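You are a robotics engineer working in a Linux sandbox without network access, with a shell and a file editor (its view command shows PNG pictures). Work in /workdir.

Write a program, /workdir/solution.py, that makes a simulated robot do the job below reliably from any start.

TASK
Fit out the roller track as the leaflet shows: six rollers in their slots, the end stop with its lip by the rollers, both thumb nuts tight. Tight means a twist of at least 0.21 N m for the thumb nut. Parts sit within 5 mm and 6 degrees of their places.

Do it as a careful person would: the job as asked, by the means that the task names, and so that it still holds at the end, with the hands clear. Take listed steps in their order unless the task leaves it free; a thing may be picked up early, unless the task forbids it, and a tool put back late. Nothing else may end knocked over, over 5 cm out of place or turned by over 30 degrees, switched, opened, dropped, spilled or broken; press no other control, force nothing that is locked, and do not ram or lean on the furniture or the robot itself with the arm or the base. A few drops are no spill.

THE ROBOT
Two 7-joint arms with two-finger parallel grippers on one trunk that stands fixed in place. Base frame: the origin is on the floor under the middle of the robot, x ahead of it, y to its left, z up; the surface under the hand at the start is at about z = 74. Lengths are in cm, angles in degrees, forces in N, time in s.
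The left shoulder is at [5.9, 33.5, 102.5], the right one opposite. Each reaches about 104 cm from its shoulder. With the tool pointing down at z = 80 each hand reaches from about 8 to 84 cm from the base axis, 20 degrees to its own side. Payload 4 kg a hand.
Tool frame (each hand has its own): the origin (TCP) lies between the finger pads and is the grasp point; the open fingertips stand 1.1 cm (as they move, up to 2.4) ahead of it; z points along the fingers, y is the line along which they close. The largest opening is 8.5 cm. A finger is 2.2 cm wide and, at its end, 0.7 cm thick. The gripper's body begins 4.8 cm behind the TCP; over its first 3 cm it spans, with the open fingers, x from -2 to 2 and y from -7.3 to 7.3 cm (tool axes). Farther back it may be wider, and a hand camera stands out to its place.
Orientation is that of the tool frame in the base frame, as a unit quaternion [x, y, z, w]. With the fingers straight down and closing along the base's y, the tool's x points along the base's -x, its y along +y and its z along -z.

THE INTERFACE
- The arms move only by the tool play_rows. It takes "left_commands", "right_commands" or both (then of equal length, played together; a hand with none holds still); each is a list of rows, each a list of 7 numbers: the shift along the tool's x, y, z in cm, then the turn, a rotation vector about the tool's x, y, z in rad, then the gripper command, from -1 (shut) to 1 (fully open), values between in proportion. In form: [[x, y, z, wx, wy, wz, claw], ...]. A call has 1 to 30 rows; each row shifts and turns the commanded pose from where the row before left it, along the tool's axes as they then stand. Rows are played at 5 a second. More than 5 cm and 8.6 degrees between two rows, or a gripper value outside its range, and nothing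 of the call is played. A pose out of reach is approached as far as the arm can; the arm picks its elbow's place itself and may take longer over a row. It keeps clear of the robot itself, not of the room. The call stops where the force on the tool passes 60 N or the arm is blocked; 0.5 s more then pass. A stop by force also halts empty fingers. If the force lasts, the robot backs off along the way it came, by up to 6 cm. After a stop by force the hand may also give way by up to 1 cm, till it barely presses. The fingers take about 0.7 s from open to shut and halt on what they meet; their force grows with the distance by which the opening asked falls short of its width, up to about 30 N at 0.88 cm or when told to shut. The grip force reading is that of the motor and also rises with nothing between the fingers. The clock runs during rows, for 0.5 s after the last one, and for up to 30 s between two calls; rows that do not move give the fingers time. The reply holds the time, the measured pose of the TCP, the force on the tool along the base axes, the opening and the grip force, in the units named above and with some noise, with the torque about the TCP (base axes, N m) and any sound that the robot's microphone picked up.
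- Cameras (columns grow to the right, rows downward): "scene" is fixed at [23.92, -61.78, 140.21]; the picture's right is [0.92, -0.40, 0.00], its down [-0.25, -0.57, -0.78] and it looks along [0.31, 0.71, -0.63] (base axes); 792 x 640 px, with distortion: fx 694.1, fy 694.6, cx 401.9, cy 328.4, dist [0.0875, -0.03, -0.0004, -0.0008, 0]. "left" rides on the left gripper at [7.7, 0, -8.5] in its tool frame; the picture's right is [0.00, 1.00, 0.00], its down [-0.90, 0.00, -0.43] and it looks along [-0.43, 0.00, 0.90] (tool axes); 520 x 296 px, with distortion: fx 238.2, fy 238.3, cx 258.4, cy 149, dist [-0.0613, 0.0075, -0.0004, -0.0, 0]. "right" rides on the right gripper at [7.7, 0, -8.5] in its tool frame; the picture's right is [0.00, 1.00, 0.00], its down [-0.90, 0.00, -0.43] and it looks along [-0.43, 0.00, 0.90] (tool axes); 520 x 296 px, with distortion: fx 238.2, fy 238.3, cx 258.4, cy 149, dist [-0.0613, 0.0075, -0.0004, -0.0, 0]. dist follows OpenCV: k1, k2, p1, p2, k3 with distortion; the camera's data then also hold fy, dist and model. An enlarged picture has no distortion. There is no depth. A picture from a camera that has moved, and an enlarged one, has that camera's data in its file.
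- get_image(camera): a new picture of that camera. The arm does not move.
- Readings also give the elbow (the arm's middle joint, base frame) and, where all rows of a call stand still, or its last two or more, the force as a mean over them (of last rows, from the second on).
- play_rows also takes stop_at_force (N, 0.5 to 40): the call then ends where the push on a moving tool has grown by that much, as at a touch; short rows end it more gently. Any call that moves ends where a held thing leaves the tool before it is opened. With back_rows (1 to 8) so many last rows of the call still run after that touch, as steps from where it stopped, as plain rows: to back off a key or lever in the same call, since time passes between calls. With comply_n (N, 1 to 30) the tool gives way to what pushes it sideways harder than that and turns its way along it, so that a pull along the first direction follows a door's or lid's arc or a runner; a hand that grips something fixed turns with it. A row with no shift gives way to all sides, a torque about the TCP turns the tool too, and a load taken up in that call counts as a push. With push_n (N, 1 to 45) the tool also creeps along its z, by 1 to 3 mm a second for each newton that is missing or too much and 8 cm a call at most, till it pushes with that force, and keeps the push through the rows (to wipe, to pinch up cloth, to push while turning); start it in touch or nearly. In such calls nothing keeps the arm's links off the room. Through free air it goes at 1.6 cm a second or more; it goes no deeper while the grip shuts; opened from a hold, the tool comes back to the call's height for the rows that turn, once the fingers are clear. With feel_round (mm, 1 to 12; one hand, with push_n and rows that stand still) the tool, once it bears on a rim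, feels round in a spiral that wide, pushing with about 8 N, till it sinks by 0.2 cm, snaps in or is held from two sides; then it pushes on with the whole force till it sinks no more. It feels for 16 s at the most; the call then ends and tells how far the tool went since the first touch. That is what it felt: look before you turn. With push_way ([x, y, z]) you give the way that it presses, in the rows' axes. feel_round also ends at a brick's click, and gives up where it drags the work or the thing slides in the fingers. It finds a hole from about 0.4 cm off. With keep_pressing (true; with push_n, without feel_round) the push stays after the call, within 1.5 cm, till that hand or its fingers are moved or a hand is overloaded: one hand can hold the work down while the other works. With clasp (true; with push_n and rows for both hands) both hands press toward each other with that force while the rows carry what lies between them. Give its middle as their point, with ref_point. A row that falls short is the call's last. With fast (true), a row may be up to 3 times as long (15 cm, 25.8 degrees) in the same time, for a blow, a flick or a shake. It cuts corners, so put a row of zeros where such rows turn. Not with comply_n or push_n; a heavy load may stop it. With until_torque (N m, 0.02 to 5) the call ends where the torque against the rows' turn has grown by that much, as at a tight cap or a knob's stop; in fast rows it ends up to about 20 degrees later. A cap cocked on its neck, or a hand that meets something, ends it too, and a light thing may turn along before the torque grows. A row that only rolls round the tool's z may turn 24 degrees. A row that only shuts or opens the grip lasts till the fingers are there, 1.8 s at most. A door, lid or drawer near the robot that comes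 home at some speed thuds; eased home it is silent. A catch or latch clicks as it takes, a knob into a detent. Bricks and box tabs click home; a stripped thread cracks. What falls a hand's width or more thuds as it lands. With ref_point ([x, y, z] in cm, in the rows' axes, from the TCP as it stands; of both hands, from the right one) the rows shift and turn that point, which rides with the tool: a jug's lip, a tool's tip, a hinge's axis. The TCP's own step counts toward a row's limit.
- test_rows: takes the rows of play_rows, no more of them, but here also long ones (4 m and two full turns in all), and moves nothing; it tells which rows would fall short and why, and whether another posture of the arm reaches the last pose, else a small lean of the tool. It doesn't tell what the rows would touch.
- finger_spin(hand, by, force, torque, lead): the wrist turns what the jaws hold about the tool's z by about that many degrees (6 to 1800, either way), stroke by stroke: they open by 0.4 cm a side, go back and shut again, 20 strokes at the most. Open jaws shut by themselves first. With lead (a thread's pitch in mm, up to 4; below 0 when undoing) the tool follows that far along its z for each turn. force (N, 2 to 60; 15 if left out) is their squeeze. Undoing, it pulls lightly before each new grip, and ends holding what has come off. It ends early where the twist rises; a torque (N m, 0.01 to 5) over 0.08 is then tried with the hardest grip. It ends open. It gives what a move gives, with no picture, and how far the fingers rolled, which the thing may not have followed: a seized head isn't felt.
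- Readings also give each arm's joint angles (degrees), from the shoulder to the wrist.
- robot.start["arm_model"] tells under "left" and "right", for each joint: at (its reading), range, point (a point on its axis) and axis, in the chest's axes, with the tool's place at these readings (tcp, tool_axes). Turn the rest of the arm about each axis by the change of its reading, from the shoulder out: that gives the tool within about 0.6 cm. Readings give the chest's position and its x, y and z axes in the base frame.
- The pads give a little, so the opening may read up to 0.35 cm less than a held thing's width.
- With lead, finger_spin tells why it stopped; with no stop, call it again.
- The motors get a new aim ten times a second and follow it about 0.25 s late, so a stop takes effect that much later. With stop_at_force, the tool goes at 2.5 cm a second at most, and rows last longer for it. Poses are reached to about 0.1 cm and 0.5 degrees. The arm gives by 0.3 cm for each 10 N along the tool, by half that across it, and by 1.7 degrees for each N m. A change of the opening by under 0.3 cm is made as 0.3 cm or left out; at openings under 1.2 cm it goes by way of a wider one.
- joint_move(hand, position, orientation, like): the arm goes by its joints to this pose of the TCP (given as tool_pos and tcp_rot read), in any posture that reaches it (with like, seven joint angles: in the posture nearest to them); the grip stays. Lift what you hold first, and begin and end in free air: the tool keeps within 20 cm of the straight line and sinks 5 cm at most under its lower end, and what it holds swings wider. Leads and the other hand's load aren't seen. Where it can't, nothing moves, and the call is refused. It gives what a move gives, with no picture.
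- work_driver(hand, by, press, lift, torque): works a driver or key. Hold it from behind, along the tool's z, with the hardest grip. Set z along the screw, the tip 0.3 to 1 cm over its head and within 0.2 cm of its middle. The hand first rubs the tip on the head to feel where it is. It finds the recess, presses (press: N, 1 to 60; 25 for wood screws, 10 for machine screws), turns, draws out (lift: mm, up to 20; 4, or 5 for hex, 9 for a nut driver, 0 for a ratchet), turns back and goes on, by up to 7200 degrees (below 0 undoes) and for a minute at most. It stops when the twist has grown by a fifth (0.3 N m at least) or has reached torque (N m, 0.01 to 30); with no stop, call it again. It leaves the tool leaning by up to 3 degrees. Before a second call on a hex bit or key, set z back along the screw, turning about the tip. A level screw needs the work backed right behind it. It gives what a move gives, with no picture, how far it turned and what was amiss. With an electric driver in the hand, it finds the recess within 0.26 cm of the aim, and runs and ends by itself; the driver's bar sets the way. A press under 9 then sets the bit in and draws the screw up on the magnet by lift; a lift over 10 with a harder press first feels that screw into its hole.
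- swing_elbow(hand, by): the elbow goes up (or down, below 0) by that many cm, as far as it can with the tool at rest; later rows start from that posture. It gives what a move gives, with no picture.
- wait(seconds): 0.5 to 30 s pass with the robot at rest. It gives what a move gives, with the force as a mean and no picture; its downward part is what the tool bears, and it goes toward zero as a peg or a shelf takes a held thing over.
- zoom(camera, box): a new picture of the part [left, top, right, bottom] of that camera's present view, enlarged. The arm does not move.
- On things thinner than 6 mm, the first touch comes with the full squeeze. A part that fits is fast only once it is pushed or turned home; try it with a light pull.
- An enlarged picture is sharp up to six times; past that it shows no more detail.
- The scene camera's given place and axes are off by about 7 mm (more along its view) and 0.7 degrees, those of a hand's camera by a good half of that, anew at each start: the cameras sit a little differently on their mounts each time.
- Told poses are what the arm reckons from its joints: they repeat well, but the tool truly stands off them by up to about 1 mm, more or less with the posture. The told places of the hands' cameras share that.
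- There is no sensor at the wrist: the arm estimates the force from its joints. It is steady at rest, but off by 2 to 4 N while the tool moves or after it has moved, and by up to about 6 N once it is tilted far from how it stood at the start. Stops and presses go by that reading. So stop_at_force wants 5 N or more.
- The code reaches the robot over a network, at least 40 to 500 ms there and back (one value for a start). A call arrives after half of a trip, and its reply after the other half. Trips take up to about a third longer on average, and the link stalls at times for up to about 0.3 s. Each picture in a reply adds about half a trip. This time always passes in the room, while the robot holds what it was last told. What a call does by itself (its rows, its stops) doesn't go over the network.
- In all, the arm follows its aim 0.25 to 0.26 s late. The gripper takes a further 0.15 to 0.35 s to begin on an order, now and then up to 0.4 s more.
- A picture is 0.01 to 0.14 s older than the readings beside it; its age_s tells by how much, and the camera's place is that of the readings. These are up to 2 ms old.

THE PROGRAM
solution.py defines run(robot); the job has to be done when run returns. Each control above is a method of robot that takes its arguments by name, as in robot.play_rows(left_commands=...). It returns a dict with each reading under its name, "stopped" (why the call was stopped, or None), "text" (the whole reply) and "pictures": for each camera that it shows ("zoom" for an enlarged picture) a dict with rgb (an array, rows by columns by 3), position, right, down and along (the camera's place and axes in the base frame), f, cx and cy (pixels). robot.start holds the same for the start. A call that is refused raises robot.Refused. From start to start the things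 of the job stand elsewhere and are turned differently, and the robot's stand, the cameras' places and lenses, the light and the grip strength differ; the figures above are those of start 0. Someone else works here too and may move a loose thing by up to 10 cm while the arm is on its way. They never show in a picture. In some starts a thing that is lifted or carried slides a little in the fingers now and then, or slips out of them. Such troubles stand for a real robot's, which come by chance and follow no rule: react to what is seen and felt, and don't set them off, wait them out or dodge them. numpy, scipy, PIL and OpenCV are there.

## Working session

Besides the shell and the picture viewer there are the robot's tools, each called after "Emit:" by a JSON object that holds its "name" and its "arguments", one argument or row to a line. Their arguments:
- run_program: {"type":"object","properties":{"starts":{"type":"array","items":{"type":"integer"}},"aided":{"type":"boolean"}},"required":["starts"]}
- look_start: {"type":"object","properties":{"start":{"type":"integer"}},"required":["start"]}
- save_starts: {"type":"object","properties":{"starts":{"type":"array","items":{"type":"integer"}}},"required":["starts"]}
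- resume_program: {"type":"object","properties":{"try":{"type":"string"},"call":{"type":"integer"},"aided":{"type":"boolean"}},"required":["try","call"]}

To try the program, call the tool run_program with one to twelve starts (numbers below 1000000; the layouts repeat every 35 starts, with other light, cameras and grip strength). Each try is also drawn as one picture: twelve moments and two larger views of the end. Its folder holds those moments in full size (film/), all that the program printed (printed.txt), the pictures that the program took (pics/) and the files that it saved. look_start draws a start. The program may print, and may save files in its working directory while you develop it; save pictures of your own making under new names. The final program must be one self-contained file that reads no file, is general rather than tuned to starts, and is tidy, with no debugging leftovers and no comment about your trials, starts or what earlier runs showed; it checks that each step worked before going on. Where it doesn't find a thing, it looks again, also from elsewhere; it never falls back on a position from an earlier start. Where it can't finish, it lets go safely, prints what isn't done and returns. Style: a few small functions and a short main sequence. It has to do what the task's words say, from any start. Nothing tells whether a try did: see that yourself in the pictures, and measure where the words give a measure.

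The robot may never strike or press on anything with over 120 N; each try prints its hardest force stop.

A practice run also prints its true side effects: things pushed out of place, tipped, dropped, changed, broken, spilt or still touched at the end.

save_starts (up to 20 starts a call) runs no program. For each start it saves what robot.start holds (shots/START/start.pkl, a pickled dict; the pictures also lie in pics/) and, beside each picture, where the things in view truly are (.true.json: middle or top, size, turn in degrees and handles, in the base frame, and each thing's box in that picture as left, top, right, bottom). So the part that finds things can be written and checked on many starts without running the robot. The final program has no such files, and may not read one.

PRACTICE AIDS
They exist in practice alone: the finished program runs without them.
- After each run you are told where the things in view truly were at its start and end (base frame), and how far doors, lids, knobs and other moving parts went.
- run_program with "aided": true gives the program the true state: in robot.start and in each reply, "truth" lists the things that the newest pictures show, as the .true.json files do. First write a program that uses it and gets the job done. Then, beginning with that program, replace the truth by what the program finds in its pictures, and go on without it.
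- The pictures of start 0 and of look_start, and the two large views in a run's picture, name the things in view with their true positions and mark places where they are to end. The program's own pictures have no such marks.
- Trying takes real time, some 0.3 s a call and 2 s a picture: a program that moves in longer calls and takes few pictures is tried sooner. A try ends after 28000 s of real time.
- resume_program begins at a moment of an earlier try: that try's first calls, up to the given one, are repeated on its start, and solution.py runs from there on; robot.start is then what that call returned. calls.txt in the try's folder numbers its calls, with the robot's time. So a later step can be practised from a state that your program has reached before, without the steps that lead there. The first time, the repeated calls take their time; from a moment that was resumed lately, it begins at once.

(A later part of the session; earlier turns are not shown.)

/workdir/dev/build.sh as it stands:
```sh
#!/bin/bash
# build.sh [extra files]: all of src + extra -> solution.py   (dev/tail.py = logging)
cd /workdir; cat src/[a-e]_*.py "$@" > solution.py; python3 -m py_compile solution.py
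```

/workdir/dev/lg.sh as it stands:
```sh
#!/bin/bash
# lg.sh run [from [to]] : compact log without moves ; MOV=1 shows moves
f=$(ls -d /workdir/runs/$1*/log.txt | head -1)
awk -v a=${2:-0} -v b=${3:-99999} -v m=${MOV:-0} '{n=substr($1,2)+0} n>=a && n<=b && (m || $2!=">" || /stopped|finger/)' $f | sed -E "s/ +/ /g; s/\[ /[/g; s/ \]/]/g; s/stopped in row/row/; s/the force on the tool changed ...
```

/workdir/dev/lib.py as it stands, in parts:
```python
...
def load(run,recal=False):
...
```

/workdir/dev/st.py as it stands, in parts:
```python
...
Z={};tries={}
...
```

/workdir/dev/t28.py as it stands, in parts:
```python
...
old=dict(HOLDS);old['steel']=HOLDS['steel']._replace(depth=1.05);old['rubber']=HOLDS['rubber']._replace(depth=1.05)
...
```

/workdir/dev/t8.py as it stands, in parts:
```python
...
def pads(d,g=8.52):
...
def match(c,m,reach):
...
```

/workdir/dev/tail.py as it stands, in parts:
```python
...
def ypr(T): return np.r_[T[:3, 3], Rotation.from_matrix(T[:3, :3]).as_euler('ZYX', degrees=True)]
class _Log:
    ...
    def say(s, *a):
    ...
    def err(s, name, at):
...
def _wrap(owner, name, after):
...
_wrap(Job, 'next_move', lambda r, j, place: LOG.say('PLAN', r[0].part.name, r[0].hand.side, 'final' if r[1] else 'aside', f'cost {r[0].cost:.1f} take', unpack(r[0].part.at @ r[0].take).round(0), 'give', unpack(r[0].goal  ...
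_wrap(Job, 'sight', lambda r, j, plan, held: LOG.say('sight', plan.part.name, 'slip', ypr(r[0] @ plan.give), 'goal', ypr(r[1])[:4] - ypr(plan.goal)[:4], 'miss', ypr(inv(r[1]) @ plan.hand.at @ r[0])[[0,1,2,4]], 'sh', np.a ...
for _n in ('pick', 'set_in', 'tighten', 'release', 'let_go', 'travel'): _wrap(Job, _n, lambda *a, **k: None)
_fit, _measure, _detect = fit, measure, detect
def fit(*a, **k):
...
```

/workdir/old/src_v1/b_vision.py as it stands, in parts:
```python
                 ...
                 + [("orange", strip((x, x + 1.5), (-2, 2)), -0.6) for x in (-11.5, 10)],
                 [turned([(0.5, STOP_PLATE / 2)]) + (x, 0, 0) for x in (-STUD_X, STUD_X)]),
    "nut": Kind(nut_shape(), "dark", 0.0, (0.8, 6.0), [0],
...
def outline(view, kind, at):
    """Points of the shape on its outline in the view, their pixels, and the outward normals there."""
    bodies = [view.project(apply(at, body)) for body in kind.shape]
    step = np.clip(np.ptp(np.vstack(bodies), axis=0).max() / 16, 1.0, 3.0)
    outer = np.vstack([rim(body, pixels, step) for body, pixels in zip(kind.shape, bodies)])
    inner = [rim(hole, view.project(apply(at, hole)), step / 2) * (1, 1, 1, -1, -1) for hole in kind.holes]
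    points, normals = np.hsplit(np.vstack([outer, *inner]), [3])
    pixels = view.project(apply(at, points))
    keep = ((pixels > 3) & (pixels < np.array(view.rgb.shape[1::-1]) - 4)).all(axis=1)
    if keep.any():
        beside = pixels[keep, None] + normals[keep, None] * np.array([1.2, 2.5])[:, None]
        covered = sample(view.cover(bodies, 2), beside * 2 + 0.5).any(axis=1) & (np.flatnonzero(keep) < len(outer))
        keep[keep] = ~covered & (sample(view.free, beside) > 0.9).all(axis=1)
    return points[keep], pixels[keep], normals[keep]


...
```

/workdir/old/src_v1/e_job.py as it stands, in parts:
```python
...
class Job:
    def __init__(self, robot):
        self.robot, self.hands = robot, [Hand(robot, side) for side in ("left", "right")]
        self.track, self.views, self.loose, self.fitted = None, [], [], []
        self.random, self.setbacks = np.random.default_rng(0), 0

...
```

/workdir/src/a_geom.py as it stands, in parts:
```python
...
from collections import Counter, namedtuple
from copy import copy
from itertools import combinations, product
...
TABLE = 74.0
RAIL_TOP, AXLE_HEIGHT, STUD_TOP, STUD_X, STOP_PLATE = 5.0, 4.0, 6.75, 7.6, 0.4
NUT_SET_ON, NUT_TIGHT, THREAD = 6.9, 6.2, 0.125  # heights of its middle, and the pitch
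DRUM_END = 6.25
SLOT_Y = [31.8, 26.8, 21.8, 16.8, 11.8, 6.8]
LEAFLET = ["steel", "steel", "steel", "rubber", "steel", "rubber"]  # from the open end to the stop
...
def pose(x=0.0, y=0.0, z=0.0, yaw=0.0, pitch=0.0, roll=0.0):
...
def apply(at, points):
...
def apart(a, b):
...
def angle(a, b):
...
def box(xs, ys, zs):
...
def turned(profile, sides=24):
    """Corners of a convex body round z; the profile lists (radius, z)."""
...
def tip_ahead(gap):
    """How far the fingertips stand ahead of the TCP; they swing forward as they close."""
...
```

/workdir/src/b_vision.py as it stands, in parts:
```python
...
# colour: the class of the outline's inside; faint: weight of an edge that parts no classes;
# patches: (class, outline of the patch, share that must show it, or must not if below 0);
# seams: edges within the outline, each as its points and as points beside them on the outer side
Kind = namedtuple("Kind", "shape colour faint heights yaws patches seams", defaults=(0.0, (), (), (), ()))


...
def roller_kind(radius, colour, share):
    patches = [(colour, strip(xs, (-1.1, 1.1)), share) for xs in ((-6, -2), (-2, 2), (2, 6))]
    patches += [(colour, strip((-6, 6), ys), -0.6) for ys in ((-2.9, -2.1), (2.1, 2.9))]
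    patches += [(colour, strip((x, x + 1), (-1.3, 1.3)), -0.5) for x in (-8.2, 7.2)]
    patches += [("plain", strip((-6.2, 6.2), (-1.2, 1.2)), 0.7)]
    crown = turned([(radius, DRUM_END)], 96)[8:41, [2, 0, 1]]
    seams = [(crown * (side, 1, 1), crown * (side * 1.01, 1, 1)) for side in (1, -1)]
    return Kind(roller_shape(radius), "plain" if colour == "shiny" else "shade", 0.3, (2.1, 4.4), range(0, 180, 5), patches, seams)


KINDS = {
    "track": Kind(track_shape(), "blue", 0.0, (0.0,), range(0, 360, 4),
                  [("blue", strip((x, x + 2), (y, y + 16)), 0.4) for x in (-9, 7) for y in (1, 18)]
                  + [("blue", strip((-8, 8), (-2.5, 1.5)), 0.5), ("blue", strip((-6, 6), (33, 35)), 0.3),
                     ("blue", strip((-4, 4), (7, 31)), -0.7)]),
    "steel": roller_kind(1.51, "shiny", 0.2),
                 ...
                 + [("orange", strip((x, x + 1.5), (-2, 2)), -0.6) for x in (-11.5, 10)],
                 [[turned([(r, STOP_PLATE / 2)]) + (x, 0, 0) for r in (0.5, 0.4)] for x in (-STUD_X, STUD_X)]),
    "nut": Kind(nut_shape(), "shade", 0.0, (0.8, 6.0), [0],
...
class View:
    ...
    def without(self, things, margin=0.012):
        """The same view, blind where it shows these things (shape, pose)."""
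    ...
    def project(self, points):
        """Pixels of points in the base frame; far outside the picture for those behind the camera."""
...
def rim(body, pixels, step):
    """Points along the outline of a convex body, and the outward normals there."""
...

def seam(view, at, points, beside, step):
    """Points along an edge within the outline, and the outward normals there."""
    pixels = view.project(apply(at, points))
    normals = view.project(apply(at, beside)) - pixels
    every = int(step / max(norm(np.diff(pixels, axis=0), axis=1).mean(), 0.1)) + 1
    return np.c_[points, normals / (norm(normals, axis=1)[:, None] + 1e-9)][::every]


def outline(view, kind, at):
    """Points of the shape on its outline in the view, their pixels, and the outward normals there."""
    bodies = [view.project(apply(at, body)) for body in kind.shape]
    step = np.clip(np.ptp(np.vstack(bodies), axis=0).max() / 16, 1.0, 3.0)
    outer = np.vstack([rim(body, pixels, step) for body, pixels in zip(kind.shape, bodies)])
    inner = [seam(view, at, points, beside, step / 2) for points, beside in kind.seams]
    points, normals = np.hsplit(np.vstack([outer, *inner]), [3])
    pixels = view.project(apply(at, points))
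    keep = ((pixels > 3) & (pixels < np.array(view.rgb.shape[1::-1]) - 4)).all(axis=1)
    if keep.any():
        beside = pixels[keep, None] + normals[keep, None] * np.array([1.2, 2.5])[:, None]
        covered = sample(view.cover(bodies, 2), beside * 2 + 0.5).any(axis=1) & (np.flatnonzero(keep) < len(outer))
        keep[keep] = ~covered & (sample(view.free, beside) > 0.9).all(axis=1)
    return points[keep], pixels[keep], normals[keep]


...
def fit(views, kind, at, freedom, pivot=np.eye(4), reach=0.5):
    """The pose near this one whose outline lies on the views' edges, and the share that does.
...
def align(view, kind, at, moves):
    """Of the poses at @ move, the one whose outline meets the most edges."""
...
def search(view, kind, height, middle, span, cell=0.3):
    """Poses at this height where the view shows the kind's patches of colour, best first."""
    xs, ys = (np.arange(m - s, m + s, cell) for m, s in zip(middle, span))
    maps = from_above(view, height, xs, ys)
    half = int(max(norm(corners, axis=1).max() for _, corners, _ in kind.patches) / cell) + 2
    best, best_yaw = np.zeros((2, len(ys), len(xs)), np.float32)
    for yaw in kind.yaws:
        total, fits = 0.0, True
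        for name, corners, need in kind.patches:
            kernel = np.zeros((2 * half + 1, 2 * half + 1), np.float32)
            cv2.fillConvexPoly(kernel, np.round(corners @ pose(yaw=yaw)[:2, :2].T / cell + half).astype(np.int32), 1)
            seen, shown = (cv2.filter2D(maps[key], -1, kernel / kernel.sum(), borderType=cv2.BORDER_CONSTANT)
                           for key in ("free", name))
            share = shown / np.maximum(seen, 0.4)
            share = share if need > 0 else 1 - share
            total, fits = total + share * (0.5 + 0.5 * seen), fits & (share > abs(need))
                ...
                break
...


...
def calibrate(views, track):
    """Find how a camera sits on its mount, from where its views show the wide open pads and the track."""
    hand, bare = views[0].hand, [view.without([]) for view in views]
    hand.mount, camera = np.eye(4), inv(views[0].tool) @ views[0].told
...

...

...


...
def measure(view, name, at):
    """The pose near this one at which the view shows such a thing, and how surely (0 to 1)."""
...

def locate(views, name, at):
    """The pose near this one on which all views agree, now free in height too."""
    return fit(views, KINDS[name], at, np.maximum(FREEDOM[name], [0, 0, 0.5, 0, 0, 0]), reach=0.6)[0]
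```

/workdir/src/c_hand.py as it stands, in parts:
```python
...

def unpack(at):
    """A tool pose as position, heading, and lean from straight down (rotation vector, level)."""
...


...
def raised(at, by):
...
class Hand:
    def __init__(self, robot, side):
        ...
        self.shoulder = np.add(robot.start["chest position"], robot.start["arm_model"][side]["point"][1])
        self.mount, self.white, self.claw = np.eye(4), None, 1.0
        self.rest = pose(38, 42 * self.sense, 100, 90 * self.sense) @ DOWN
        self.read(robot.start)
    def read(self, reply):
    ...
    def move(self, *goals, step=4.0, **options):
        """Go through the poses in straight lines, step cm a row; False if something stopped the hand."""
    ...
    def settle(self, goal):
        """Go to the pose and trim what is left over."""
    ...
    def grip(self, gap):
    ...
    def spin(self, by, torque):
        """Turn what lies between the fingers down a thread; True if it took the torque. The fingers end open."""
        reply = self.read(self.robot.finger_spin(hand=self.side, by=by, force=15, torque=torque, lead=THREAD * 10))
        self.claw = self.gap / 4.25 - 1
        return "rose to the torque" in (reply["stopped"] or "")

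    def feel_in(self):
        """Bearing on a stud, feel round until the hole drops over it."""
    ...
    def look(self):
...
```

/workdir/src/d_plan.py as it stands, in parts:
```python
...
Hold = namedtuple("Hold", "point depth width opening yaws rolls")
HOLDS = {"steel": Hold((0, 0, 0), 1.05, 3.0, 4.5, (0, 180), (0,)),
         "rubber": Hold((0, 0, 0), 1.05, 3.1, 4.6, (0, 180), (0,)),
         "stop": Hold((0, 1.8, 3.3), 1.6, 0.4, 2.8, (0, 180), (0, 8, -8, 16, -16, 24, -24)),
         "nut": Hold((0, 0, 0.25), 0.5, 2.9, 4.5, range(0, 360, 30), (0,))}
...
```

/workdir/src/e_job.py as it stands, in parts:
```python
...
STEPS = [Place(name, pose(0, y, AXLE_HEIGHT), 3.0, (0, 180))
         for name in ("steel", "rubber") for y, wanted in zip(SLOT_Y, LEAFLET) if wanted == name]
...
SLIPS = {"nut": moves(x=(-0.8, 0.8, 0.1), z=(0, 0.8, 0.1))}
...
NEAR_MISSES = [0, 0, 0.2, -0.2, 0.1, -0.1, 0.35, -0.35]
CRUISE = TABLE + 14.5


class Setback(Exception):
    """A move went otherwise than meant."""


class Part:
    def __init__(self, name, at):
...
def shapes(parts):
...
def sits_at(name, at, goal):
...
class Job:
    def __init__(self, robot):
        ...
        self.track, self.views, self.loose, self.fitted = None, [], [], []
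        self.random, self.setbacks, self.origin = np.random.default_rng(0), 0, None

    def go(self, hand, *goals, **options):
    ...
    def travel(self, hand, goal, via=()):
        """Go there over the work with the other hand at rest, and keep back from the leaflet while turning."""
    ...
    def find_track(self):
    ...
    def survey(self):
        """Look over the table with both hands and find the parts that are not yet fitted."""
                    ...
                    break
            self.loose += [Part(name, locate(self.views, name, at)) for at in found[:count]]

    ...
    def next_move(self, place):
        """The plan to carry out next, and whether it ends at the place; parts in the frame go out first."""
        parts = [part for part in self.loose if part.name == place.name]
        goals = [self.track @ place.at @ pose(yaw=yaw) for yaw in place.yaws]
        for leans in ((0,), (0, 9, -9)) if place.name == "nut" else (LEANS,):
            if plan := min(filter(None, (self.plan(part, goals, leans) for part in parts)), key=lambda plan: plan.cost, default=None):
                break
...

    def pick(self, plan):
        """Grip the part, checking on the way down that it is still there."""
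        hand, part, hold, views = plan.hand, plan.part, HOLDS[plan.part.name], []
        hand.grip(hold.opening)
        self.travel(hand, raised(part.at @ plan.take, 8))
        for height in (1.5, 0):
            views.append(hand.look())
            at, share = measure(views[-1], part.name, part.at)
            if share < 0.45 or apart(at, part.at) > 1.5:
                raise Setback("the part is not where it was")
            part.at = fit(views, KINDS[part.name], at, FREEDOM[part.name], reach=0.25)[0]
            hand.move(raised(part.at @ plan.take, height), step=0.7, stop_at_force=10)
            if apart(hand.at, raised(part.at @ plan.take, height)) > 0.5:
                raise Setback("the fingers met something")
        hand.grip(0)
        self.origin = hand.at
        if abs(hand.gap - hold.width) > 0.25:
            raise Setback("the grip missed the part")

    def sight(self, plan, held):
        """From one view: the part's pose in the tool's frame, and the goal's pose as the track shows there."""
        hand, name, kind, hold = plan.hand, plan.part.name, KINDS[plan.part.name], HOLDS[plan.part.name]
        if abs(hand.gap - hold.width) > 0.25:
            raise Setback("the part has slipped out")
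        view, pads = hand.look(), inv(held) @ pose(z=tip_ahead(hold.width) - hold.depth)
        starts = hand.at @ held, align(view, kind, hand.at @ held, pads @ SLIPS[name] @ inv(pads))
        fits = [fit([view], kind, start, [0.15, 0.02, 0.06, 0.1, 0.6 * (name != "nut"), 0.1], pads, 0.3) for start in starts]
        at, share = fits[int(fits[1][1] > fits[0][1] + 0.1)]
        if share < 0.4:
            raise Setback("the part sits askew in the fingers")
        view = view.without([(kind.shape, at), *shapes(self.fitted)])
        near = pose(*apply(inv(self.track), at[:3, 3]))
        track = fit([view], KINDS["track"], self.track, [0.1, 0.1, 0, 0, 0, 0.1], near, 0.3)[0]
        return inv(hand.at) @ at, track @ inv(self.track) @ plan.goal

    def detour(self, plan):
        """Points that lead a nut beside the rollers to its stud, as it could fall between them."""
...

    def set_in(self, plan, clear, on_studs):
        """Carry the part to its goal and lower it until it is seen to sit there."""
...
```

```bash
cd /workdir && python3 - <<'EOF'
p='src/b_vision.py';s=open(p).read()
s=s.replace('''# patches: (class, outline of the patch, share that must show it, or must not if below 0);
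# seams: edges within the outline, each as its points and as points beside them on the outer side
Kind = namedtuple("Kind", "shape colour faint heights yaws patches seams", defaults=(0.0, (), (), (), ()))
''','''# patches: (class, outline of the patch, share that must show it, or must not if below 0)
Kind = namedtuple("Kind", "shape colour faint heights yaws patches holes", defaults=(0.0, (), (), (), ()))
''')
s=s.replace('''    crown = turned([(radius, DRUM_END)], 96)[8:41, [2, 0, 1]]
    seams = [(crown * (side, 1, 1), crown * (side * 1.01, 1, 1)) for side in (1, -1)]
''','').replace('patches, seams)','patches)')
s=s.replace('''[[turned([(r, STOP_PLATE / 2)]) + (x, 0, 0) for r in (0.5, 0.4)] for x in (-STUD_X, STUD_X)]),''','''[turned([(0.5, STOP_PLATE / 2)]) + (x, 0, 0) for x in (-STUD_X, STUD_X)]),''')
i=s.index('def seam(');j=s.index('def outline(');s=s[:i]+s[j:]
s=s.replace('''    inner = [seam(view, at, points, beside, step / 2) for points, beside in kind.seams]
''','''    inner = [rim(hole, view.project(apply(at, hole)), step / 2) * (1, 1, 1, -1, -1) for hole in kind.holes]
''')
open(p,'w').write(s)
p='src/a_geom.py';s=open(p).read()
s=s.replace("DRUM_END = 6.25\n","").replace("DRUM_END","6.3")
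open(p,'w').write(s)
EOF
cat > dev/t29.py <<'EOF'
__name__='x';exec(open('/workdir/dev/t28.py').read())
rng=np.random.default_rng(0);E={}
for run,v,name,held0,true in D:
  for rep in range(2 if name!='stop' else 6):
    kind,hold=KINDS[name],old[name];P=pose(z=tip_ahead(hold.width)-hold.depth)
    sl=np.array([rng.uniform(-.8,.8),rng.uniform(0,.7),rng.uniform(-12,12)*(rng.random()<.6)])*([.6,.6,0] if name=='nut' else 1)
    held=P@inv(pose(x=sl[0],z=sl[1],pitch=sl[2]))@inv(P)@held0;pads=inv(held)@P
    starts=v.tool@held,align(v,kind,v.tool@held,pads@SLIPS[name]@inv(pads))
    fits=[fit([v],kind,s,[0.15,0.02,0.06,0.1,0.6*(name!='nut'),0.1],pads,0.3) for s in starts]
    ref=fit([v],kind,v.tool@held0,[0.15,0.02,0.06,0.1,0.6*(name!='nut'),0.1],inv(held0)@P,0.3)[0]
    e=[ypr(inv(ref)@f[0])[[0,2,4]] for f in fits]
    E.setdefault(name,[]).append(np.r_[e[0],e[1],fits[0][1],fits[1][1],sl])
for k,e in E.items():
    e=np.array(e)
    for margin in (0,.05,.1,.15):
        c=np.where((e[:,7]>e[:,6]+margin)[:,None],e[:,3:6],e[:,:3])
        print(k,margin,len(e),'rms',np.sqrt((c**2).mean(0)),'bad',(abs(c)>[.25,.35,3]).any(1).mean().round(2))
    c=np.where((e[:,7]>e[:,6]+.1)[:,None],e[:,3:6],e[:,:3]);print(e[(abs(c)>[.25,.35,3]).any(1)][:8])
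EOF
python3 dev/t29.py
```

```text
steel 0 160 rms [0.24 0.25 3.31] bad 0.31
steel 0.05 160 rms [0.25 0.25 3.3 ] bad 0.32
steel 0.1 160 rms [0.25 0.21 3.18] bad 0.34
steel 0.15 160 rms [0.25 0.22 3.21] bad 0.35
[[ -0.35   0.33  -1.64  -0.31   0.03  -0.92   0.57   0.86  -0.58   0.51   0.61]
 [ -0.31   0.54  -7.1    0.05   0.11  -3.33   0.68   0.81  -0.67   0.58   6.89]
 [  0.51  -0.07   2.86   0.01  -0.13   0.72   0.82   0.89   0.6    0.04  -3.93]
 [  0.13   0.53   6.49  -0.37  -0.09   0.51   0.36   0.73  -0.08   0.56  -6.46]
 [ -0.33   0.22   9.41  -0.72  -1.25 -14.09   0.2    0.29  -0.15   0.14  -9.82]
 [ -0.6    0.45   0.17  -0.61   0.22   0.25   0.39   0.52  -0.32   0.47  -0.  ]
 [ -0.03   0.38  -0.35  -0.34   0.02  -0.16   0.49   0.77  -0.14   0.51   0.  ]
 [ -0.32   0.25  -0.13  -0.32  -0.06  -0.23   0.55   0.72  -0.37   0.38  -0.  ]]
rubber 0 56 rms [0.14 0.12 1.46] bad 0.16
rubber 0.05 56 rms [0.18 0.12 1.29] bad 0.18
rubber 0.1 56 rms [0.23 0.14 1.38] bad 0.25
rubber 0.15 56 rms [0.27 0.17 1.34] bad 0.32
[[-0.57  0.06 -0.25 -0.   -0.04  0.1   0.91  0.94 -0.29  0.13  0.  ]
 [ 0.28  0.08 -0.03  0.26  0.08 -0.04  0.78  0.78  0.58  0.17 -0.  ]
 [ 0.36  0.05 -0.05  0.36  0.05 -0.05  0.78  0.78  0.34  0.12 -0.  ]
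 [ 0.02  0.4   6.94  0.37 -0.07  1.05  0.29  0.72  0.1   0.4  -7.34]
 [-0.44  0.13 -3.68 -0.02  0.11 -1.08  0.5   0.59 -0.29  0.13  4.14]
 [-0.01  0.45  0.01  0.45  0.11 -1.98  0.29  0.63  0.05  0.59 -0.32]
 [ 0.42  0.12 -0.29 -0.    0.01 -0.03  0.77  0.85  0.7   0.27 -0.  ]
 [ 0.42  0.01 -0.05  0.4   0.01 -0.05  0.79  0.79  0.63  0.03 -0.  ]]
stop 0 72 rms [0.16 0.15 1.54] bad 0.06
stop 0.05 72 rms [0.16 0.15 1.54] bad 0.06
stop 0.1 72 rms [0.18 0.15 1.44] bad 0.07
stop 0.15 72 rms [0.18 0.15 1.47] bad 0.07
[[ -0.52   0.02   0.12   0.01   0.11   2.67   0.69   0.58   0.6    0.06   0.  ]
 [ -0.56   0.15   0.52   0.01  -0.22  -2.36   0.68   0.74   0.59   0.22   0.19]
 [ -0.92   0.39   2.55   0.03  -0.5   -3.73   0.43   0.73   0.77   0.53   2.26]
 [ -0.02   0.37  -0.59   0.02  -0.27  -3.78   0.52   0.72  -0.05   0.39  -1.36]
 [  1.34   0.69 -11.73   1.25  -0.16  -1.84   0.5    0.91  -0.72   0.46 -11.71]]
nut 0 94 rms [0.06 0.15 0.  ] bad 0.03
nut 0.05 94 rms [0.06 0.15 0.  ] bad 0.03
nut 0.1 94 rms [0.06 0.15 0.  ] bad 0.03
nut 0.15 94 rms [0.06 0.15 0.  ] bad 0.03
[[ 0.17  0.38  0.    0.17  0.38 -0.    0.5   0.5  -0.44  0.34  0.  ]
 [-0.16  0.39 -0.    0.18  0.4   0.    0.    0.48  0.38  0.36  0.  ]
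 [ 0.19  0.4  -0.    0.21  0.45 -0.    0.5   0.55 -0.13  0.35  0.  ]]
```

```bash
cd /workdir && cat > dev/t30.py <<'EOF'
__name__='x';exec(open('/workdir/dev/t28.py').read())
def trial(label,kindf,est,names=('steel','rubber')):
    rng=np.random.default_rng(0);E={};t=time.time()
    for run,v,name,held0,true in D:
      if name not in names: continue
      kind,hold=kindf(KINDS[name]),old[name];P=pose(z=tip_ahead(hold.width)-hold.depth)
      ref=fit([v],KINDS[name],v.tool@held0,[0.15,0.02,0.06,0.1,0.6*(name!='nut'),0.1],inv(held0)@P,0.3)[0]
      for rep in range(3):
        sl=np.array([rng.uniform(-.8,.8),rng.uniform(0,.7),rng.uniform(-12,12)*(rng.random()<.6)])*([.6,.6,0] if name=='nut' else 1)*(rep>0)
        held=P@inv(pose(x=sl[0],z=sl[1],pitch=sl[2]))@inv(P)@held0
        at,sh=est(v,name,kind,v.tool@held,inv(held)@P)
        E.setdefault((name,rep>0),[]).append(np.r_[ypr(inv(ref)@at)[[0,2,4]],sh])
    for k,e in E.items():
        e=np.array(e);c=e[:,:3];print(label,k,'mean',c.mean(0),'rms',np.sqrt((c**2).mean(0)),'max',abs(c).max(0),'bad',(abs(c)>[.25,.35,3]).mean(0),'sh',e[:,3].min().round(2),round(time.time()-t))
def base(v,name,kind,at,pads,m=.1,F=[0.15,0.02,0.06,0.1,0.6,0.1]):
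    starts=at,align(v,kind,at,pads@SLIPS[name]@inv(pads))
    fits=[fit([v],kind,s,np.array(F)*[1,1,1,1,name!='nut',1],pads,0.3) for s in starts]
    return fits[int(fits[1][1]>fits[0][1]+m)]
def streak(k,w=.17): return k._replace(holes=[box((6.5*s,7.9*s),(-w,w),[.4]) for s in(1,-1)])
if len(sys.argv)<2:
    trial('base',lambda k:k,base)
    trial('streak',streak,base)
    trial('streak m.05',streak,lambda *a:base(*a,m=.05))
    trial('streak loose',streak,lambda *a:base(*a,m=.05,F=[.3,.02,.15,.1,1.5,.1]))
EOF
python3 dev/t30.py
```

```text
base ('steel', False) mean [-0.   -0.   -0.08] rms [0.02 0.03 0.49] max [0.15 0.19 2.78] bad [0. 0. 0.] sh 0.59 16
base ('steel', True) mean [-0.04  0.04 -0.44] rms [0.26 0.18 2.48] max [ 0.89  0.8  10.39] bad [0.23 0.07 0.14] sh 0.22 16
base ('rubber', False) mean [0. 0. 0.] rms [0. 0. 0.] max [0. 0. 0.] bad [0. 0. 0.] sh 0.65 16
base ('rubber', True) mean [ 0.05  0.06 -0.19] rms [0.23 0.13 1.43] max [0.7  0.31 3.31] bad [0.27 0.   0.04] sh 0.52 16
streak ('steel', False) mean [-0.01 -0.01 -0.12] rms [0.03 0.04 0.47] max [0.13 0.21 2.35] bad [0. 0. 0.] sh 0.47 25
streak ('steel', True) mean [-0.05  0.01 -1.49] rms [0.25 0.28 3.93] max [ 0.87  0.94 11.4 ] bad [0.23 0.18 0.24] sh 0.28 25
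streak ('rubber', False) mean [-0.04 -0.   -0.17] rms [0.05 0.01 0.45] max [0.1  0.03 2.26] bad [0. 0. 0.] sh 0.5 25
streak ('rubber', True) mean [-0.05  0.12 -0.84] rms [0.19 0.21 2.67] max [ 0.7   0.65 10.05] bad [0.16 0.14 0.11] sh 0.41 25
streak m.05 ('steel', False) mean [-0.01 -0.02 -0.2 ] rms [0.03 0.06 0.62] max [0.13 0.21 2.35] bad [0. 0. 0.] sh 0.47 23
streak m.05 ('steel', True) mean [-0.05 -0.04 -1.86] rms [0.22 0.29 4.05] max [ 0.87  1.03 13.48] bad [0.18 0.17 0.24] sh 0.3 23
streak m.05 ('rubber', False) mean [-0.04 -0.   -0.17] rms [0.05 0.01 0.45] max [0.1  0.03 2.26] bad [0. 0. 0.] sh 0.5 23
streak m.05 ('rubber', True) mean [-0.03  0.09 -0.73] rms [0.13 0.19 2.59] max [ 0.7   0.65 10.05] bad [0.09 0.09 0.11] sh 0.41 23
streak loose ('steel', False) mean [-0.01 -0.   -0.39] rms [0.03 0.03 0.63] max [0.13 0.11 2.38] bad [0. 0. 0.] sh 0.46 22
streak loose ('steel', True) mean [-0.04  0.01 -1.51] rms [0.24 0.21 3.15] max [ 0.86  0.97 12.79] bad [0.17 0.09 0.19] sh 0.31 22
streak loose ('rubber', False) mean [-0.04  0.01 -0.32] rms [0.05 0.02 0.39] max [0.1  0.06 1.12] bad [0. 0. 0.] sh 0.58 22
streak loose ('rubber', True) mean [-0.05  0.07 -0.63] rms [0.14 0.12 1.55] max [0.7  0.55 8.36] bad [0.05 0.02 0.05] sh 0.43 22
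```

```bash
cd /workdir && W=330 dev/lg.sh 014_start76 195 216 | cut -c1-330; W=330 dev/lg.sh 014_start72 150 200 | grep -E "finger" | cut -c1-330
```

```text
[198] sight nut slip [-.13 0 .04 0 0 -.] goal [.04 -.09 . -.01] miss [-.41 .4 5.42 -.08] sh [.82 .88 .75] ERR [-.09 -.09 -.08] .0 true [67.2, 1.0, 86.4] tilt 1
[200] sight nut slip [-.15 . .06 0 0 -.] goal [.04 -.11 . -.01] miss [-.03 -.03 1.07 -.08] sh [.94 .91 .86] ERR [-.03 -.18 -.13] .0 true [67.7, 1.2, 82.1] tilt 1
[205] > play_r r 6 {saf: 7} t=374.1 [67.79 1.17 83.62 -149.87 -.03 .11] gap 2.92 F [-.7, .0, 2.6] Tz .04 q7 1.6 {'stopped': "row 6 (right hand): F was asked; the commanded pose now lies on the row's line, as far along as the tool got", 'stopped in row 6 (right hand)': "the force on the tool changed by as much as was asked; the c
[206] > play_r r 2 {'push_n': 7, 'feel_round': 5} t=385.2 [67.66 1.15 82.97 -149.98 .41 -1.08] gap 2.89 F [1.2, 1.1, 1.1] Tz .03 q7 1.4 {'stopped': 'row 2 (right hand): it sank and bears again, or is held from two sides; the commanded pose is now the measured one', 'the right tool went since the first touch': [-.05, -.02, -.01],
[207] sight nut slip [-.16 . .02 0 0 -.] goal [.05 -.09 . -.01] miss [-.05 .1 -.09 -.89] sh [.91 .94 .81] ERR [-.04 -.12 -.09] .0 true [67.6, 1.2, 80.9] tilt 0
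[208] > finger r 0 {'by': 1800, 'force': 15, 'torque': .25, 'lead': 1.25} t=449.7 [67.67 1.18 82.8 39.77 .71 -.96] gap 4.4 F [1.2, -.1, .3] Tz .0 q7 -162.4 {'fingers rolled': 890.0, 'strokes': 6}
[209] > finger r 0 {'by': 1800, 'force': 15, 'torque': .25, 'lead': 1.25} t=509.3 [67.65 1.12 82.68 49.69 .23 -1.03] gap 4.4 F [1.7, .6, 1.9] Tz -.01 q7 -153.3 {'fingers rolled': 710.0, 'strokes': 5}
[210] > finger r 0 {'by': 1800, 'force': 15, 'torque': .25, 'lead': 1.25} t=572.7 [67.65 1.18 82.64 -166.11 -.12 -1.86] gap 4.4 F [.5, .4, .4] Tz -.06 q7 -16.0 {'stopped': 'the twist at the wrist rose to the torque asked for', 'fingers rolled': 553.0, 'strokes': 6}
[211] > finger r 0 {'by': 1800, 'force': 15, 'torque': .25, 'lead': 1.25} t=584.9 [67.64 1.17 82.64 -170.6 -.08 -1.85] gap 4.4 F [.3, .6, .4] Tz -.08 q7 -20.3 {'stopped': 'the twist at the wrist rose to the torque asked for', 'strokes': 2}
[212] > finger r 0 {'by': 1800, 'force': 15, 'torque': .25, 'lead': 1.25} t=596.9 [67.64 1.17 82.64 -171.4 .02 -1.84] gap 4.4 F [-.7, .5, -.1] Tz -.03 q7 -21.0 {'stopped': 'the twist at the wrist rose to the torque asked for', 'strokes': 2}
[213] > finger r 0 {'by': 1800, 'force': 15, 'torque': .25, 'lead': 1.25} t=608.9 [67.66 1.17 82.64 -173.46 -.02 -1.72] gap 4.4 F [.6, -.1, 1.0] Tz .02 q7 -22.8 {'stopped': 'the twist at the wrist rose to the torque asked for', 'fingers rolled': 1.0, 'strokes': 2}
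[213] SETBACK in tighten the nut does not come tight
[182] > finger r 0 {'by': 90, 'force': 15, 'torque': .25, 'lead': 1.25} t=368.8 [67.34 -8.83 83.23 166.28 4.74 -8.66] gap 4.49 F [-.2, .3, -.7] Tz -.03 q7 -35.7 {'fingers rolled': 90.0, 'strokes': 3}
[184] > finger r 0 {'by': 90, 'force': 15, 'torque': .25, 'lead': 1.25} t=380.1 [67.25 -8.93 83.15 164.54 5.54 -8.63] gap 4.49 F [.4, .0, -.7] Tz .06 q7 -33.9 {'fingers rolled': 90.0, 'strokes': 2}
[186] > finger r 0 {'by': 90, 'force': 15, 'torque': .25, 'lead': 1.25} t=392.1 [67.34 -8.95 83.08 164.42 5.76 -8.66] gap 4.49 F [.2, -1.3, .0] Tz .1 q7 -32.2 {'fingers rolled': 90.0, 'strokes': 2}
[188] > finger r 0 {'by': 90, 'force': 15, 'torque': .25, 'lead': 1.25} t=403.3 [67.27 -8.93 83.01 163.84 5.27 -8.63] gap 4.56 F [.4, .3, -.5] Tz .04 q7 -33.0 {'fingers rolled': 90.0, 'strokes': 2}
[190] > finger r 0 {'by': 90, 'force': 15, 'torque': .25, 'lead': 1.25} t=414.4 [67.34 -8.95 83.02 164.77 5.58 -8.5] gap 4.45 F [-1.0, .0, -.5] Tz .1 q7 -31.8 {'fingers rolled': 90.0, 'strokes': 2}
[192] > finger r 0 {'by': 90, 'force': 15, 'torque': .25, 'lead': 1.25} t=425.7 [67.35 -8.84 82.91 163.95 5.49 -8.77] gap 4.45 F [-.7, .4, -.9] Tz -.11 q7 -32.5 {'fingers rolled': 90.0, 'strokes': 2}
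[194] > finger r 0 {'by': 90, 'force': 15, 'torque': .25, 'lead': 1.25} t=436.8 [67.34 -8.82 82.9 164.65 5.41 -8.83] gap 4.45 F [-.2, .2, -.4] Tz -.11 q7 -31.9 {'fingers rolled': 90.0, 'strokes': 2}
[196] > finger r 0 {'by': 90, 'force': 15, 'torque': .25, 'lead': 1.25} t=447.7 [67.31 -8.83 82.88 164.18 5.52 -8.65] gap 4.45 F [.5, -.4, .3] Tz .17 q7 -32.2 {'fingers rolled': 90.0, 'strokes': 2}
[198] > finger r 0 {'by': 90, 'force': 15, 'torque': .25, 'lead': 1.25} t=458.5 [67.32 -8.87 82.88 164.2 5.53 -8.53] gap 4.45 F [.2, 1.2, .9] Tz .02 q7 -32.0 {'fingers rolled': 90.0, 'strokes': 2}
[200] > finger r 0 {'by': 90, 'force': 15, 'torque': .25, 'lead': 1.25} t=470.1 [67.3 -8.82 82.76 164.54 5.64 -8.75] gap 4.45 F [.7, -.2, -1.0] Tz -.11 q7 -31.7 {'fingers rolled': 90.0, 'strokes': 2}
```

```bash
cd /workdir && python3 - <<'EOF'
def sub(p,*pairs):
    s=open(p).read()
    for a,b in pairs:
        assert a in s,a
        s=s.replace(a,b)
    open(p,'w').write(s)
sub('src/d_plan.py',('(0, 0, 0), 1.05,','(0, 0, 0), 0.75,'))
sub('src/b_vision.py',('''def locate(views, name, at):''','''def locate(views, name, at, reach=0.3):'''),('''[0, 0, 0.5, 0, 0, 0]), reach=0.6)[0]''','''[0, 0, 0.5, 0, 0, 0]), reach=reach)[0]'''),
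('''hand, bare = views[0].hand, [view.without([]) for view in views]''','''hand, bare = views[0].hand, [copy(view) for view in views]'''))
sub('src/c_hand.py',('''def unpack(at):''','''class Setback(Exception):
    """A move went otherwise than meant."""


def unpack(at):'''),
('''        self.mount, self.white, self.claw = np.eye(4), None, 1.0
''','''        self.mount, self.white, self.claw, self.took_at = np.eye(4), None, 1.0, None
'''),
('''        """Turn what lies between the fingers down a thread; True if it took the torque. The fingers end open."""''',
'''        """Turn what lies between the fingers down a thread, and open. How far it went, and if it took the torque."""'''),
('''        return "rose to the torque" in (reply["stopped"] or "")''','''        return reply.get("fingers rolled", 0), "rose to the torque" in (reply["stopped"] or "")'''))
s=open('src/e_job.py').read()
i=s.index('    def pick(self');j=s.index('    def detour(')
s=s[:i]+'''    def pick(self, plan):
        """Grip the part, checking on the way down that it is still there."""
        hand, part, hold, views = plan.hand, plan.part, HOLDS[plan.part.name], []
        hand.grip(hold.opening)
        self.travel(hand, raised(part.at @ plan.take, 8))
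        for height in (1.5, 0):
            views.append(hand.look())
            at, share = measure(views[-1], part.name, part.at)
            if share < 0.45 or apart(at, part.at) > 1.5:
                raise Setback("the part is not where it was")
            part.at = locate(views, part.name, at)
            hand.move(raised(part.at @ plan.take, height), step=0.7, stop_at_force=10)
            if apart(hand.at, raised(part.at @ plan.take, height)) > 0.5:
                raise Setback("the fingers met something")
        hand.grip(0)
        hand.took_at = hand.at
        if abs(hand.gap - hold.width) > 0.25:
            raise Setback("the grip missed the part")

    def sight(self, plan, last=None):
        """From one view: the part's pose in the tool's frame, and the goal's pose as the track shows there."""
        hand, name, kind, hold = plan.hand, plan.part.name, KINDS[plan.part.name], HOLDS[plan.part.name]
        if abs(hand.gap - hold.width) > 0.25:
            raise Setback("the part has slipped out")
        view, meant, pads = hand.look(), hand.at @ inv(plan.give), plan.give @ pose(z=tip_ahead(hold.width) - hold.depth)
        starts = [meant, meant if last is None else hand.at @ last, align(view, kind, meant, pads @ SLIPS[name] @ inv(pads))]
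        fits = [fit([view], kind, start, [0.15, 0.02, 0.06, 0.1, 0.6 * (name != "nut"), 0.1], pads, 0.3) for start in starts]
        at, share = fits[np.argmax([share + favour for (_, share), favour in zip(fits, (0.1, 0.05, 0))])]
        if share < 0.4:
            raise Setback("the part sits askew in the fingers")
        view = view.without([(kind.shape, at), *shapes(self.fitted)])
        near = pose(*apply(inv(self.track), at[:3, 3]))
        track = fit([view], KINDS["track"], self.track, [0.1, 0.1, 0, 0, 0, 0.1], near, 0.3)[0]
        return inv(hand.at) @ at, track @ inv(self.track) @ plan.goal

'''+s[j:]
i=s.index('    def set_in(self')
s=s[:i]+'''    def set_down(self, plan, place):
        """Carry the part to its goal and lower it; at a place, until it is seen to sit there."""
        hand, above, clear = plan.hand, plan.goal @ plan.give, place.clear if place else 1.0
        self.travel(hand, raised(above, max(CRUISE - above[2, 3], clear + 2)), self.detour(plan))
        held, goal = self.sight(plan)
        for offset in NEAR_MISSES:
            self.go(hand, raised(goal @ inv(held), clear + 1), raised(goal @ inv(held), clear), step=1.0)
            held, goal = self.sight(plan, held)
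            seat = goal @ pose(x=offset) @ inv(held)
            hand.settle(raised(seat, clear))
            hand.move(raised(seat, -0.3), step=0.3, stop_at_force=7)
            if place and place.name not in LEAFLET and hand.at[2, 3] > seat[2, 3] + 0.3:
                hand.feel_in()
            held, goal = self.sight(plan, held)
            plan.part.at = hand.at @ held
            if not place or sits_at(place.name, plan.part.at, goal):
                return
            hand.move(raised(hand.at, seat[2, 3] + clear + 1 - hand.at[2, 3]), step=0.5)
        raise Setback("the part does not go in")

    def tighten(self, plan):
        """Spin the nut down its stud until it takes the torque, and snug it up. A leaning hand makes short strokes."""
        hand, start, turns = plan.hand, plan.hand.at, 0.0
        seated = raised(plan.goal, NUT_TIGHT - NUT_SET_ON)
        stroke, back = (720, 0) if angle(start[:3, 2], [0, 0, -1]) < 3 else (90, -45)
        for _ in range(4320 // stroke):
            rolled, tight = hand.spin(stroke, 0.25)
            if tight:
                hand.spin(60, 0.4)
                return seated
            turns += rolled / 360
            hand.move(raised(start, max(-THREAD * turns, seated[2, 3] - plan.part.at[2, 3])) @ pose(yaw=back))
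        raise Setback("the nut does not come tight")

    def release(self, hand, part, goal):
        """Let go, rise, and see that the part has stayed."""
        hand.grip(max(HOLDS[part.name].width + 0.7, hand.gap))
        self.go(hand, raised(hand.at, 3), raised(hand.at, 8), step=1.5)
        view = hand.look()
        at, share = measure(view, part.name, goal)
        part.at = locate([view], part.name, at)
        if share < 0.4 or not sits_at(part.name, part.at, goal):
            raise Setback("the part has not stayed where it was put")

    def let_go(self):
        """After a setback: put back what a hand still holds, and open it."""
        for hand in self.hands:
            if hand.claw == -1:
                if hand.gap > 0.2 and apart(hand.at, hand.took_at) > 0.5:
                    self.travel(hand, raised(hand.took_at, 7))
                    hand.move(hand.took_at, step=0.4, stop_at_force=12)
                hand.grip(hand.gap + 1.2)

    def bring(self, place):
        """Make the next move toward filling this place; True once it is filled."""
        plan, final = self.next_move(place)
        self.pick(plan)
        if not (final and sits_at(place.name, plan.part.at, plan.goal)):
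            self.set_down(plan, place if final else None)
        goal = self.tighten(plan) if final and place.name == "nut" else plan.goal
        self.release(plan.hand, plan.part, goal)
        if final:
            self.loose.remove(plan.part)
            self.fitted.append(plan.part)
        return final

    def fit_part(self, place):
        """Fill this place; after a setback look again and try anew."""
        self.setbacks = 0
        for _ in range(MOVES_A_PART):
            try:
                if not self.loose:
                    self.let_go()
                    self.survey()
                if self.bring(place):
                    return
            except (Setback, self.robot.Refused) as why:
                print(f"{place.name}: {why}")
                self.setbacks, self.loose = self.setbacks + 1, []
        raise Setback("no try worked")


def run(robot):
    job = Job(robot)
    try:
        job.find_track()
        for place in STEPS:
            job.fit_part(place)
    except (Setback, robot.Refused) as why:
        print(f"Not done ({why}):", ", ".join(place.name for place in STEPS[len(job.fitted):]))
    with suppress(Setback, robot.Refused):
        job.let_go()
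        job.travel(job.hands[0], job.hands[0].rest)
'''
open('src/e_job.py','w').write(s)
sub('src/e_job.py',('''class Setback(Exception):
    """A move went otherwise than meant."""


''',''),('CRUISE = TABLE + 14.5\n','CRUISE = TABLE + 14.5\nMOVES_A_PART = 12\n'),
('self.random, self.setbacks, self.origin = np.random.default_rng(0), 0, None','self.random, self.setbacks = np.random.default_rng(0), 0'),
('locate(self.views, name, at))','locate(self.views, name, at, 0.6))'),
('''        goals = [self.track @ place.at @ pose(yaw=yaw) for yaw in place.yaws]
''','''        goals = [self.track @ place.at @ pose(yaw=yaw) for yaw in place.yaws]
        parts = [part for part in parts if apart(part.at, goals[0]) < 2.5] or parts
'''))
sub('src/a_geom.py',('from copy import copy','from contextlib import suppress\nfrom copy import copy'))
sub('dev/tail.py',("lambda r, j, plan, held: LOG","lambda r, j, plan, held=None: LOG"),("('pick', 'set_in', 'tighten', 'release', 'let_go', 'travel')","('set_down', 'tighten', 'let_go', 'travel')"),
("np.array(_fits[-3:])","np.array(_fits[-4:])"),
("_fit, _measure, _detect =","""_wrap(Job, 'pick', lambda r, j, plan: LOG.say('gripping', plan.part.name, 'gap', plan.hand.gap, LOG.err(plan.part.name, plan.part.at)))
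_wrap(Job, 'release', lambda r, j, hand, part, goal: LOG.say('released', part.name, 'off', ypr(inv(goal) @ part.at), LOG.err(part.name, part.at)))
_bring = Job.bring
def _limited(j, place):
    if j.setbacks >= 4: raise RuntimeError('too many setbacks')
    return _bring(j, place)
Job.bring = _limited
_fit, _measure, _detect ="""))
sub('dev/st.py',("(gripping) (\\w+) .*ERR \\[([^]]*)\\]',l): Z.setdefault('pick '+m[3]","(gripping|released) (\\w+) .*ERR \\[([^]]*)\\]',l): Z.setdefault(m[2]+' '+m[3]"))
EOF
cat > dev/t31.py <<'EOF'
exec(open('/workdir/dev/lib.py').read())
import re
E={}
for d in sorted(glob.glob('/workdir/runs/014*')):
    run=d.split('/')[-1];V=load(run);L=open(d+'/log.txt').read().split('\n')
    for i,l in enumerate(L[:-1]):
        m=re.match(r'\[(\d+)\] measure (\w+) \[([^]]*)\].*true (\[.*\])',l)
        if not m or not('PLAN' in L[i+1] or 'END' in ''.join(L[i+1:i+5])): continue
        name=m[2];at=pose(*np.array(m[3].split(),float));true=np.array(eval(m[4]))-[0,0,2.5*(name=='stop')]
        v=V[int(m[1])];a=locate([v],name,at)
        E.setdefault(name,[]).append(a[:3,3]-true)
        if name=='nut' and true[2]>79:
            lo=raised(at,-.7);b,sh=measure(v,name,lo);print(run,a[:3,3]-true,'from .7 low',locate([v],name,b)[:3,3]-true,sh)
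for k,e in E.items():
    e=np.array(e);print(k,len(e),' mean',e.mean(0),' sd  ',e.std(0),' max ',abs(e).max(0))
EOF
python3 dev/t31.py
```

```text
014_start72 [-0.06 -0.05 -0.23] from .7 low [-0.07 -0.09 -0.33] 0.7959183673469388
014_start72 [-0.02  0.07 -0.11] from .7 low [-1.05  0.33 -1.72] 0.5918367346938775
014_start73 [-0.05  0.07 -0.27] from .7 low [-0.08  0.08 -0.34] 0.86
014_start73 [ 0.01  0.01 -0.02] from .7 low [ 0.41  0.68 -1.22] 0.5714285714285714
014_start75 [-0.1   0.01 -0.26] from .7 low [-0.12 -0.01 -0.36] 0.92
014_start75 [ 0.03  0.15 -0.18] from .7 low [ 0.06  0.19 -0.29] 0.7551020408163265
steel 21  mean [ 0.08  0.02 -0.  ]  sd   [0.11 0.06 0.11]  max  [0.28 0.13 0.21]
rubber 8  mean [ 0.   -0.03 -0.03]  sd   [0.05 0.06 0.07]  max  [0.12 0.15 0.11]
stop 4  mean [ 0.01  0.04 -0.11]  sd   [0.01 0.05 0.01]  max  [0.02 0.1  0.12]
nut 9  mean [-0.03  0.06 -0.15]  sd   [0.05 0.07 0.09]  max  [0.12 0.18 0.27]
```

```bash
cd /workdir && python3 - <<'EOF'
s=open('src/e_job.py').read()
s=s.replace("for _ in range(4320 // stroke):","for _ in range(4320 // stroke + 2):").replace("            if tight:\n","            if tight and rolled < 20:\n")
open('src/e_job.py','w').write(s)
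EOF
dev/build.sh dev/tail.py
```

```text
(no output)
```

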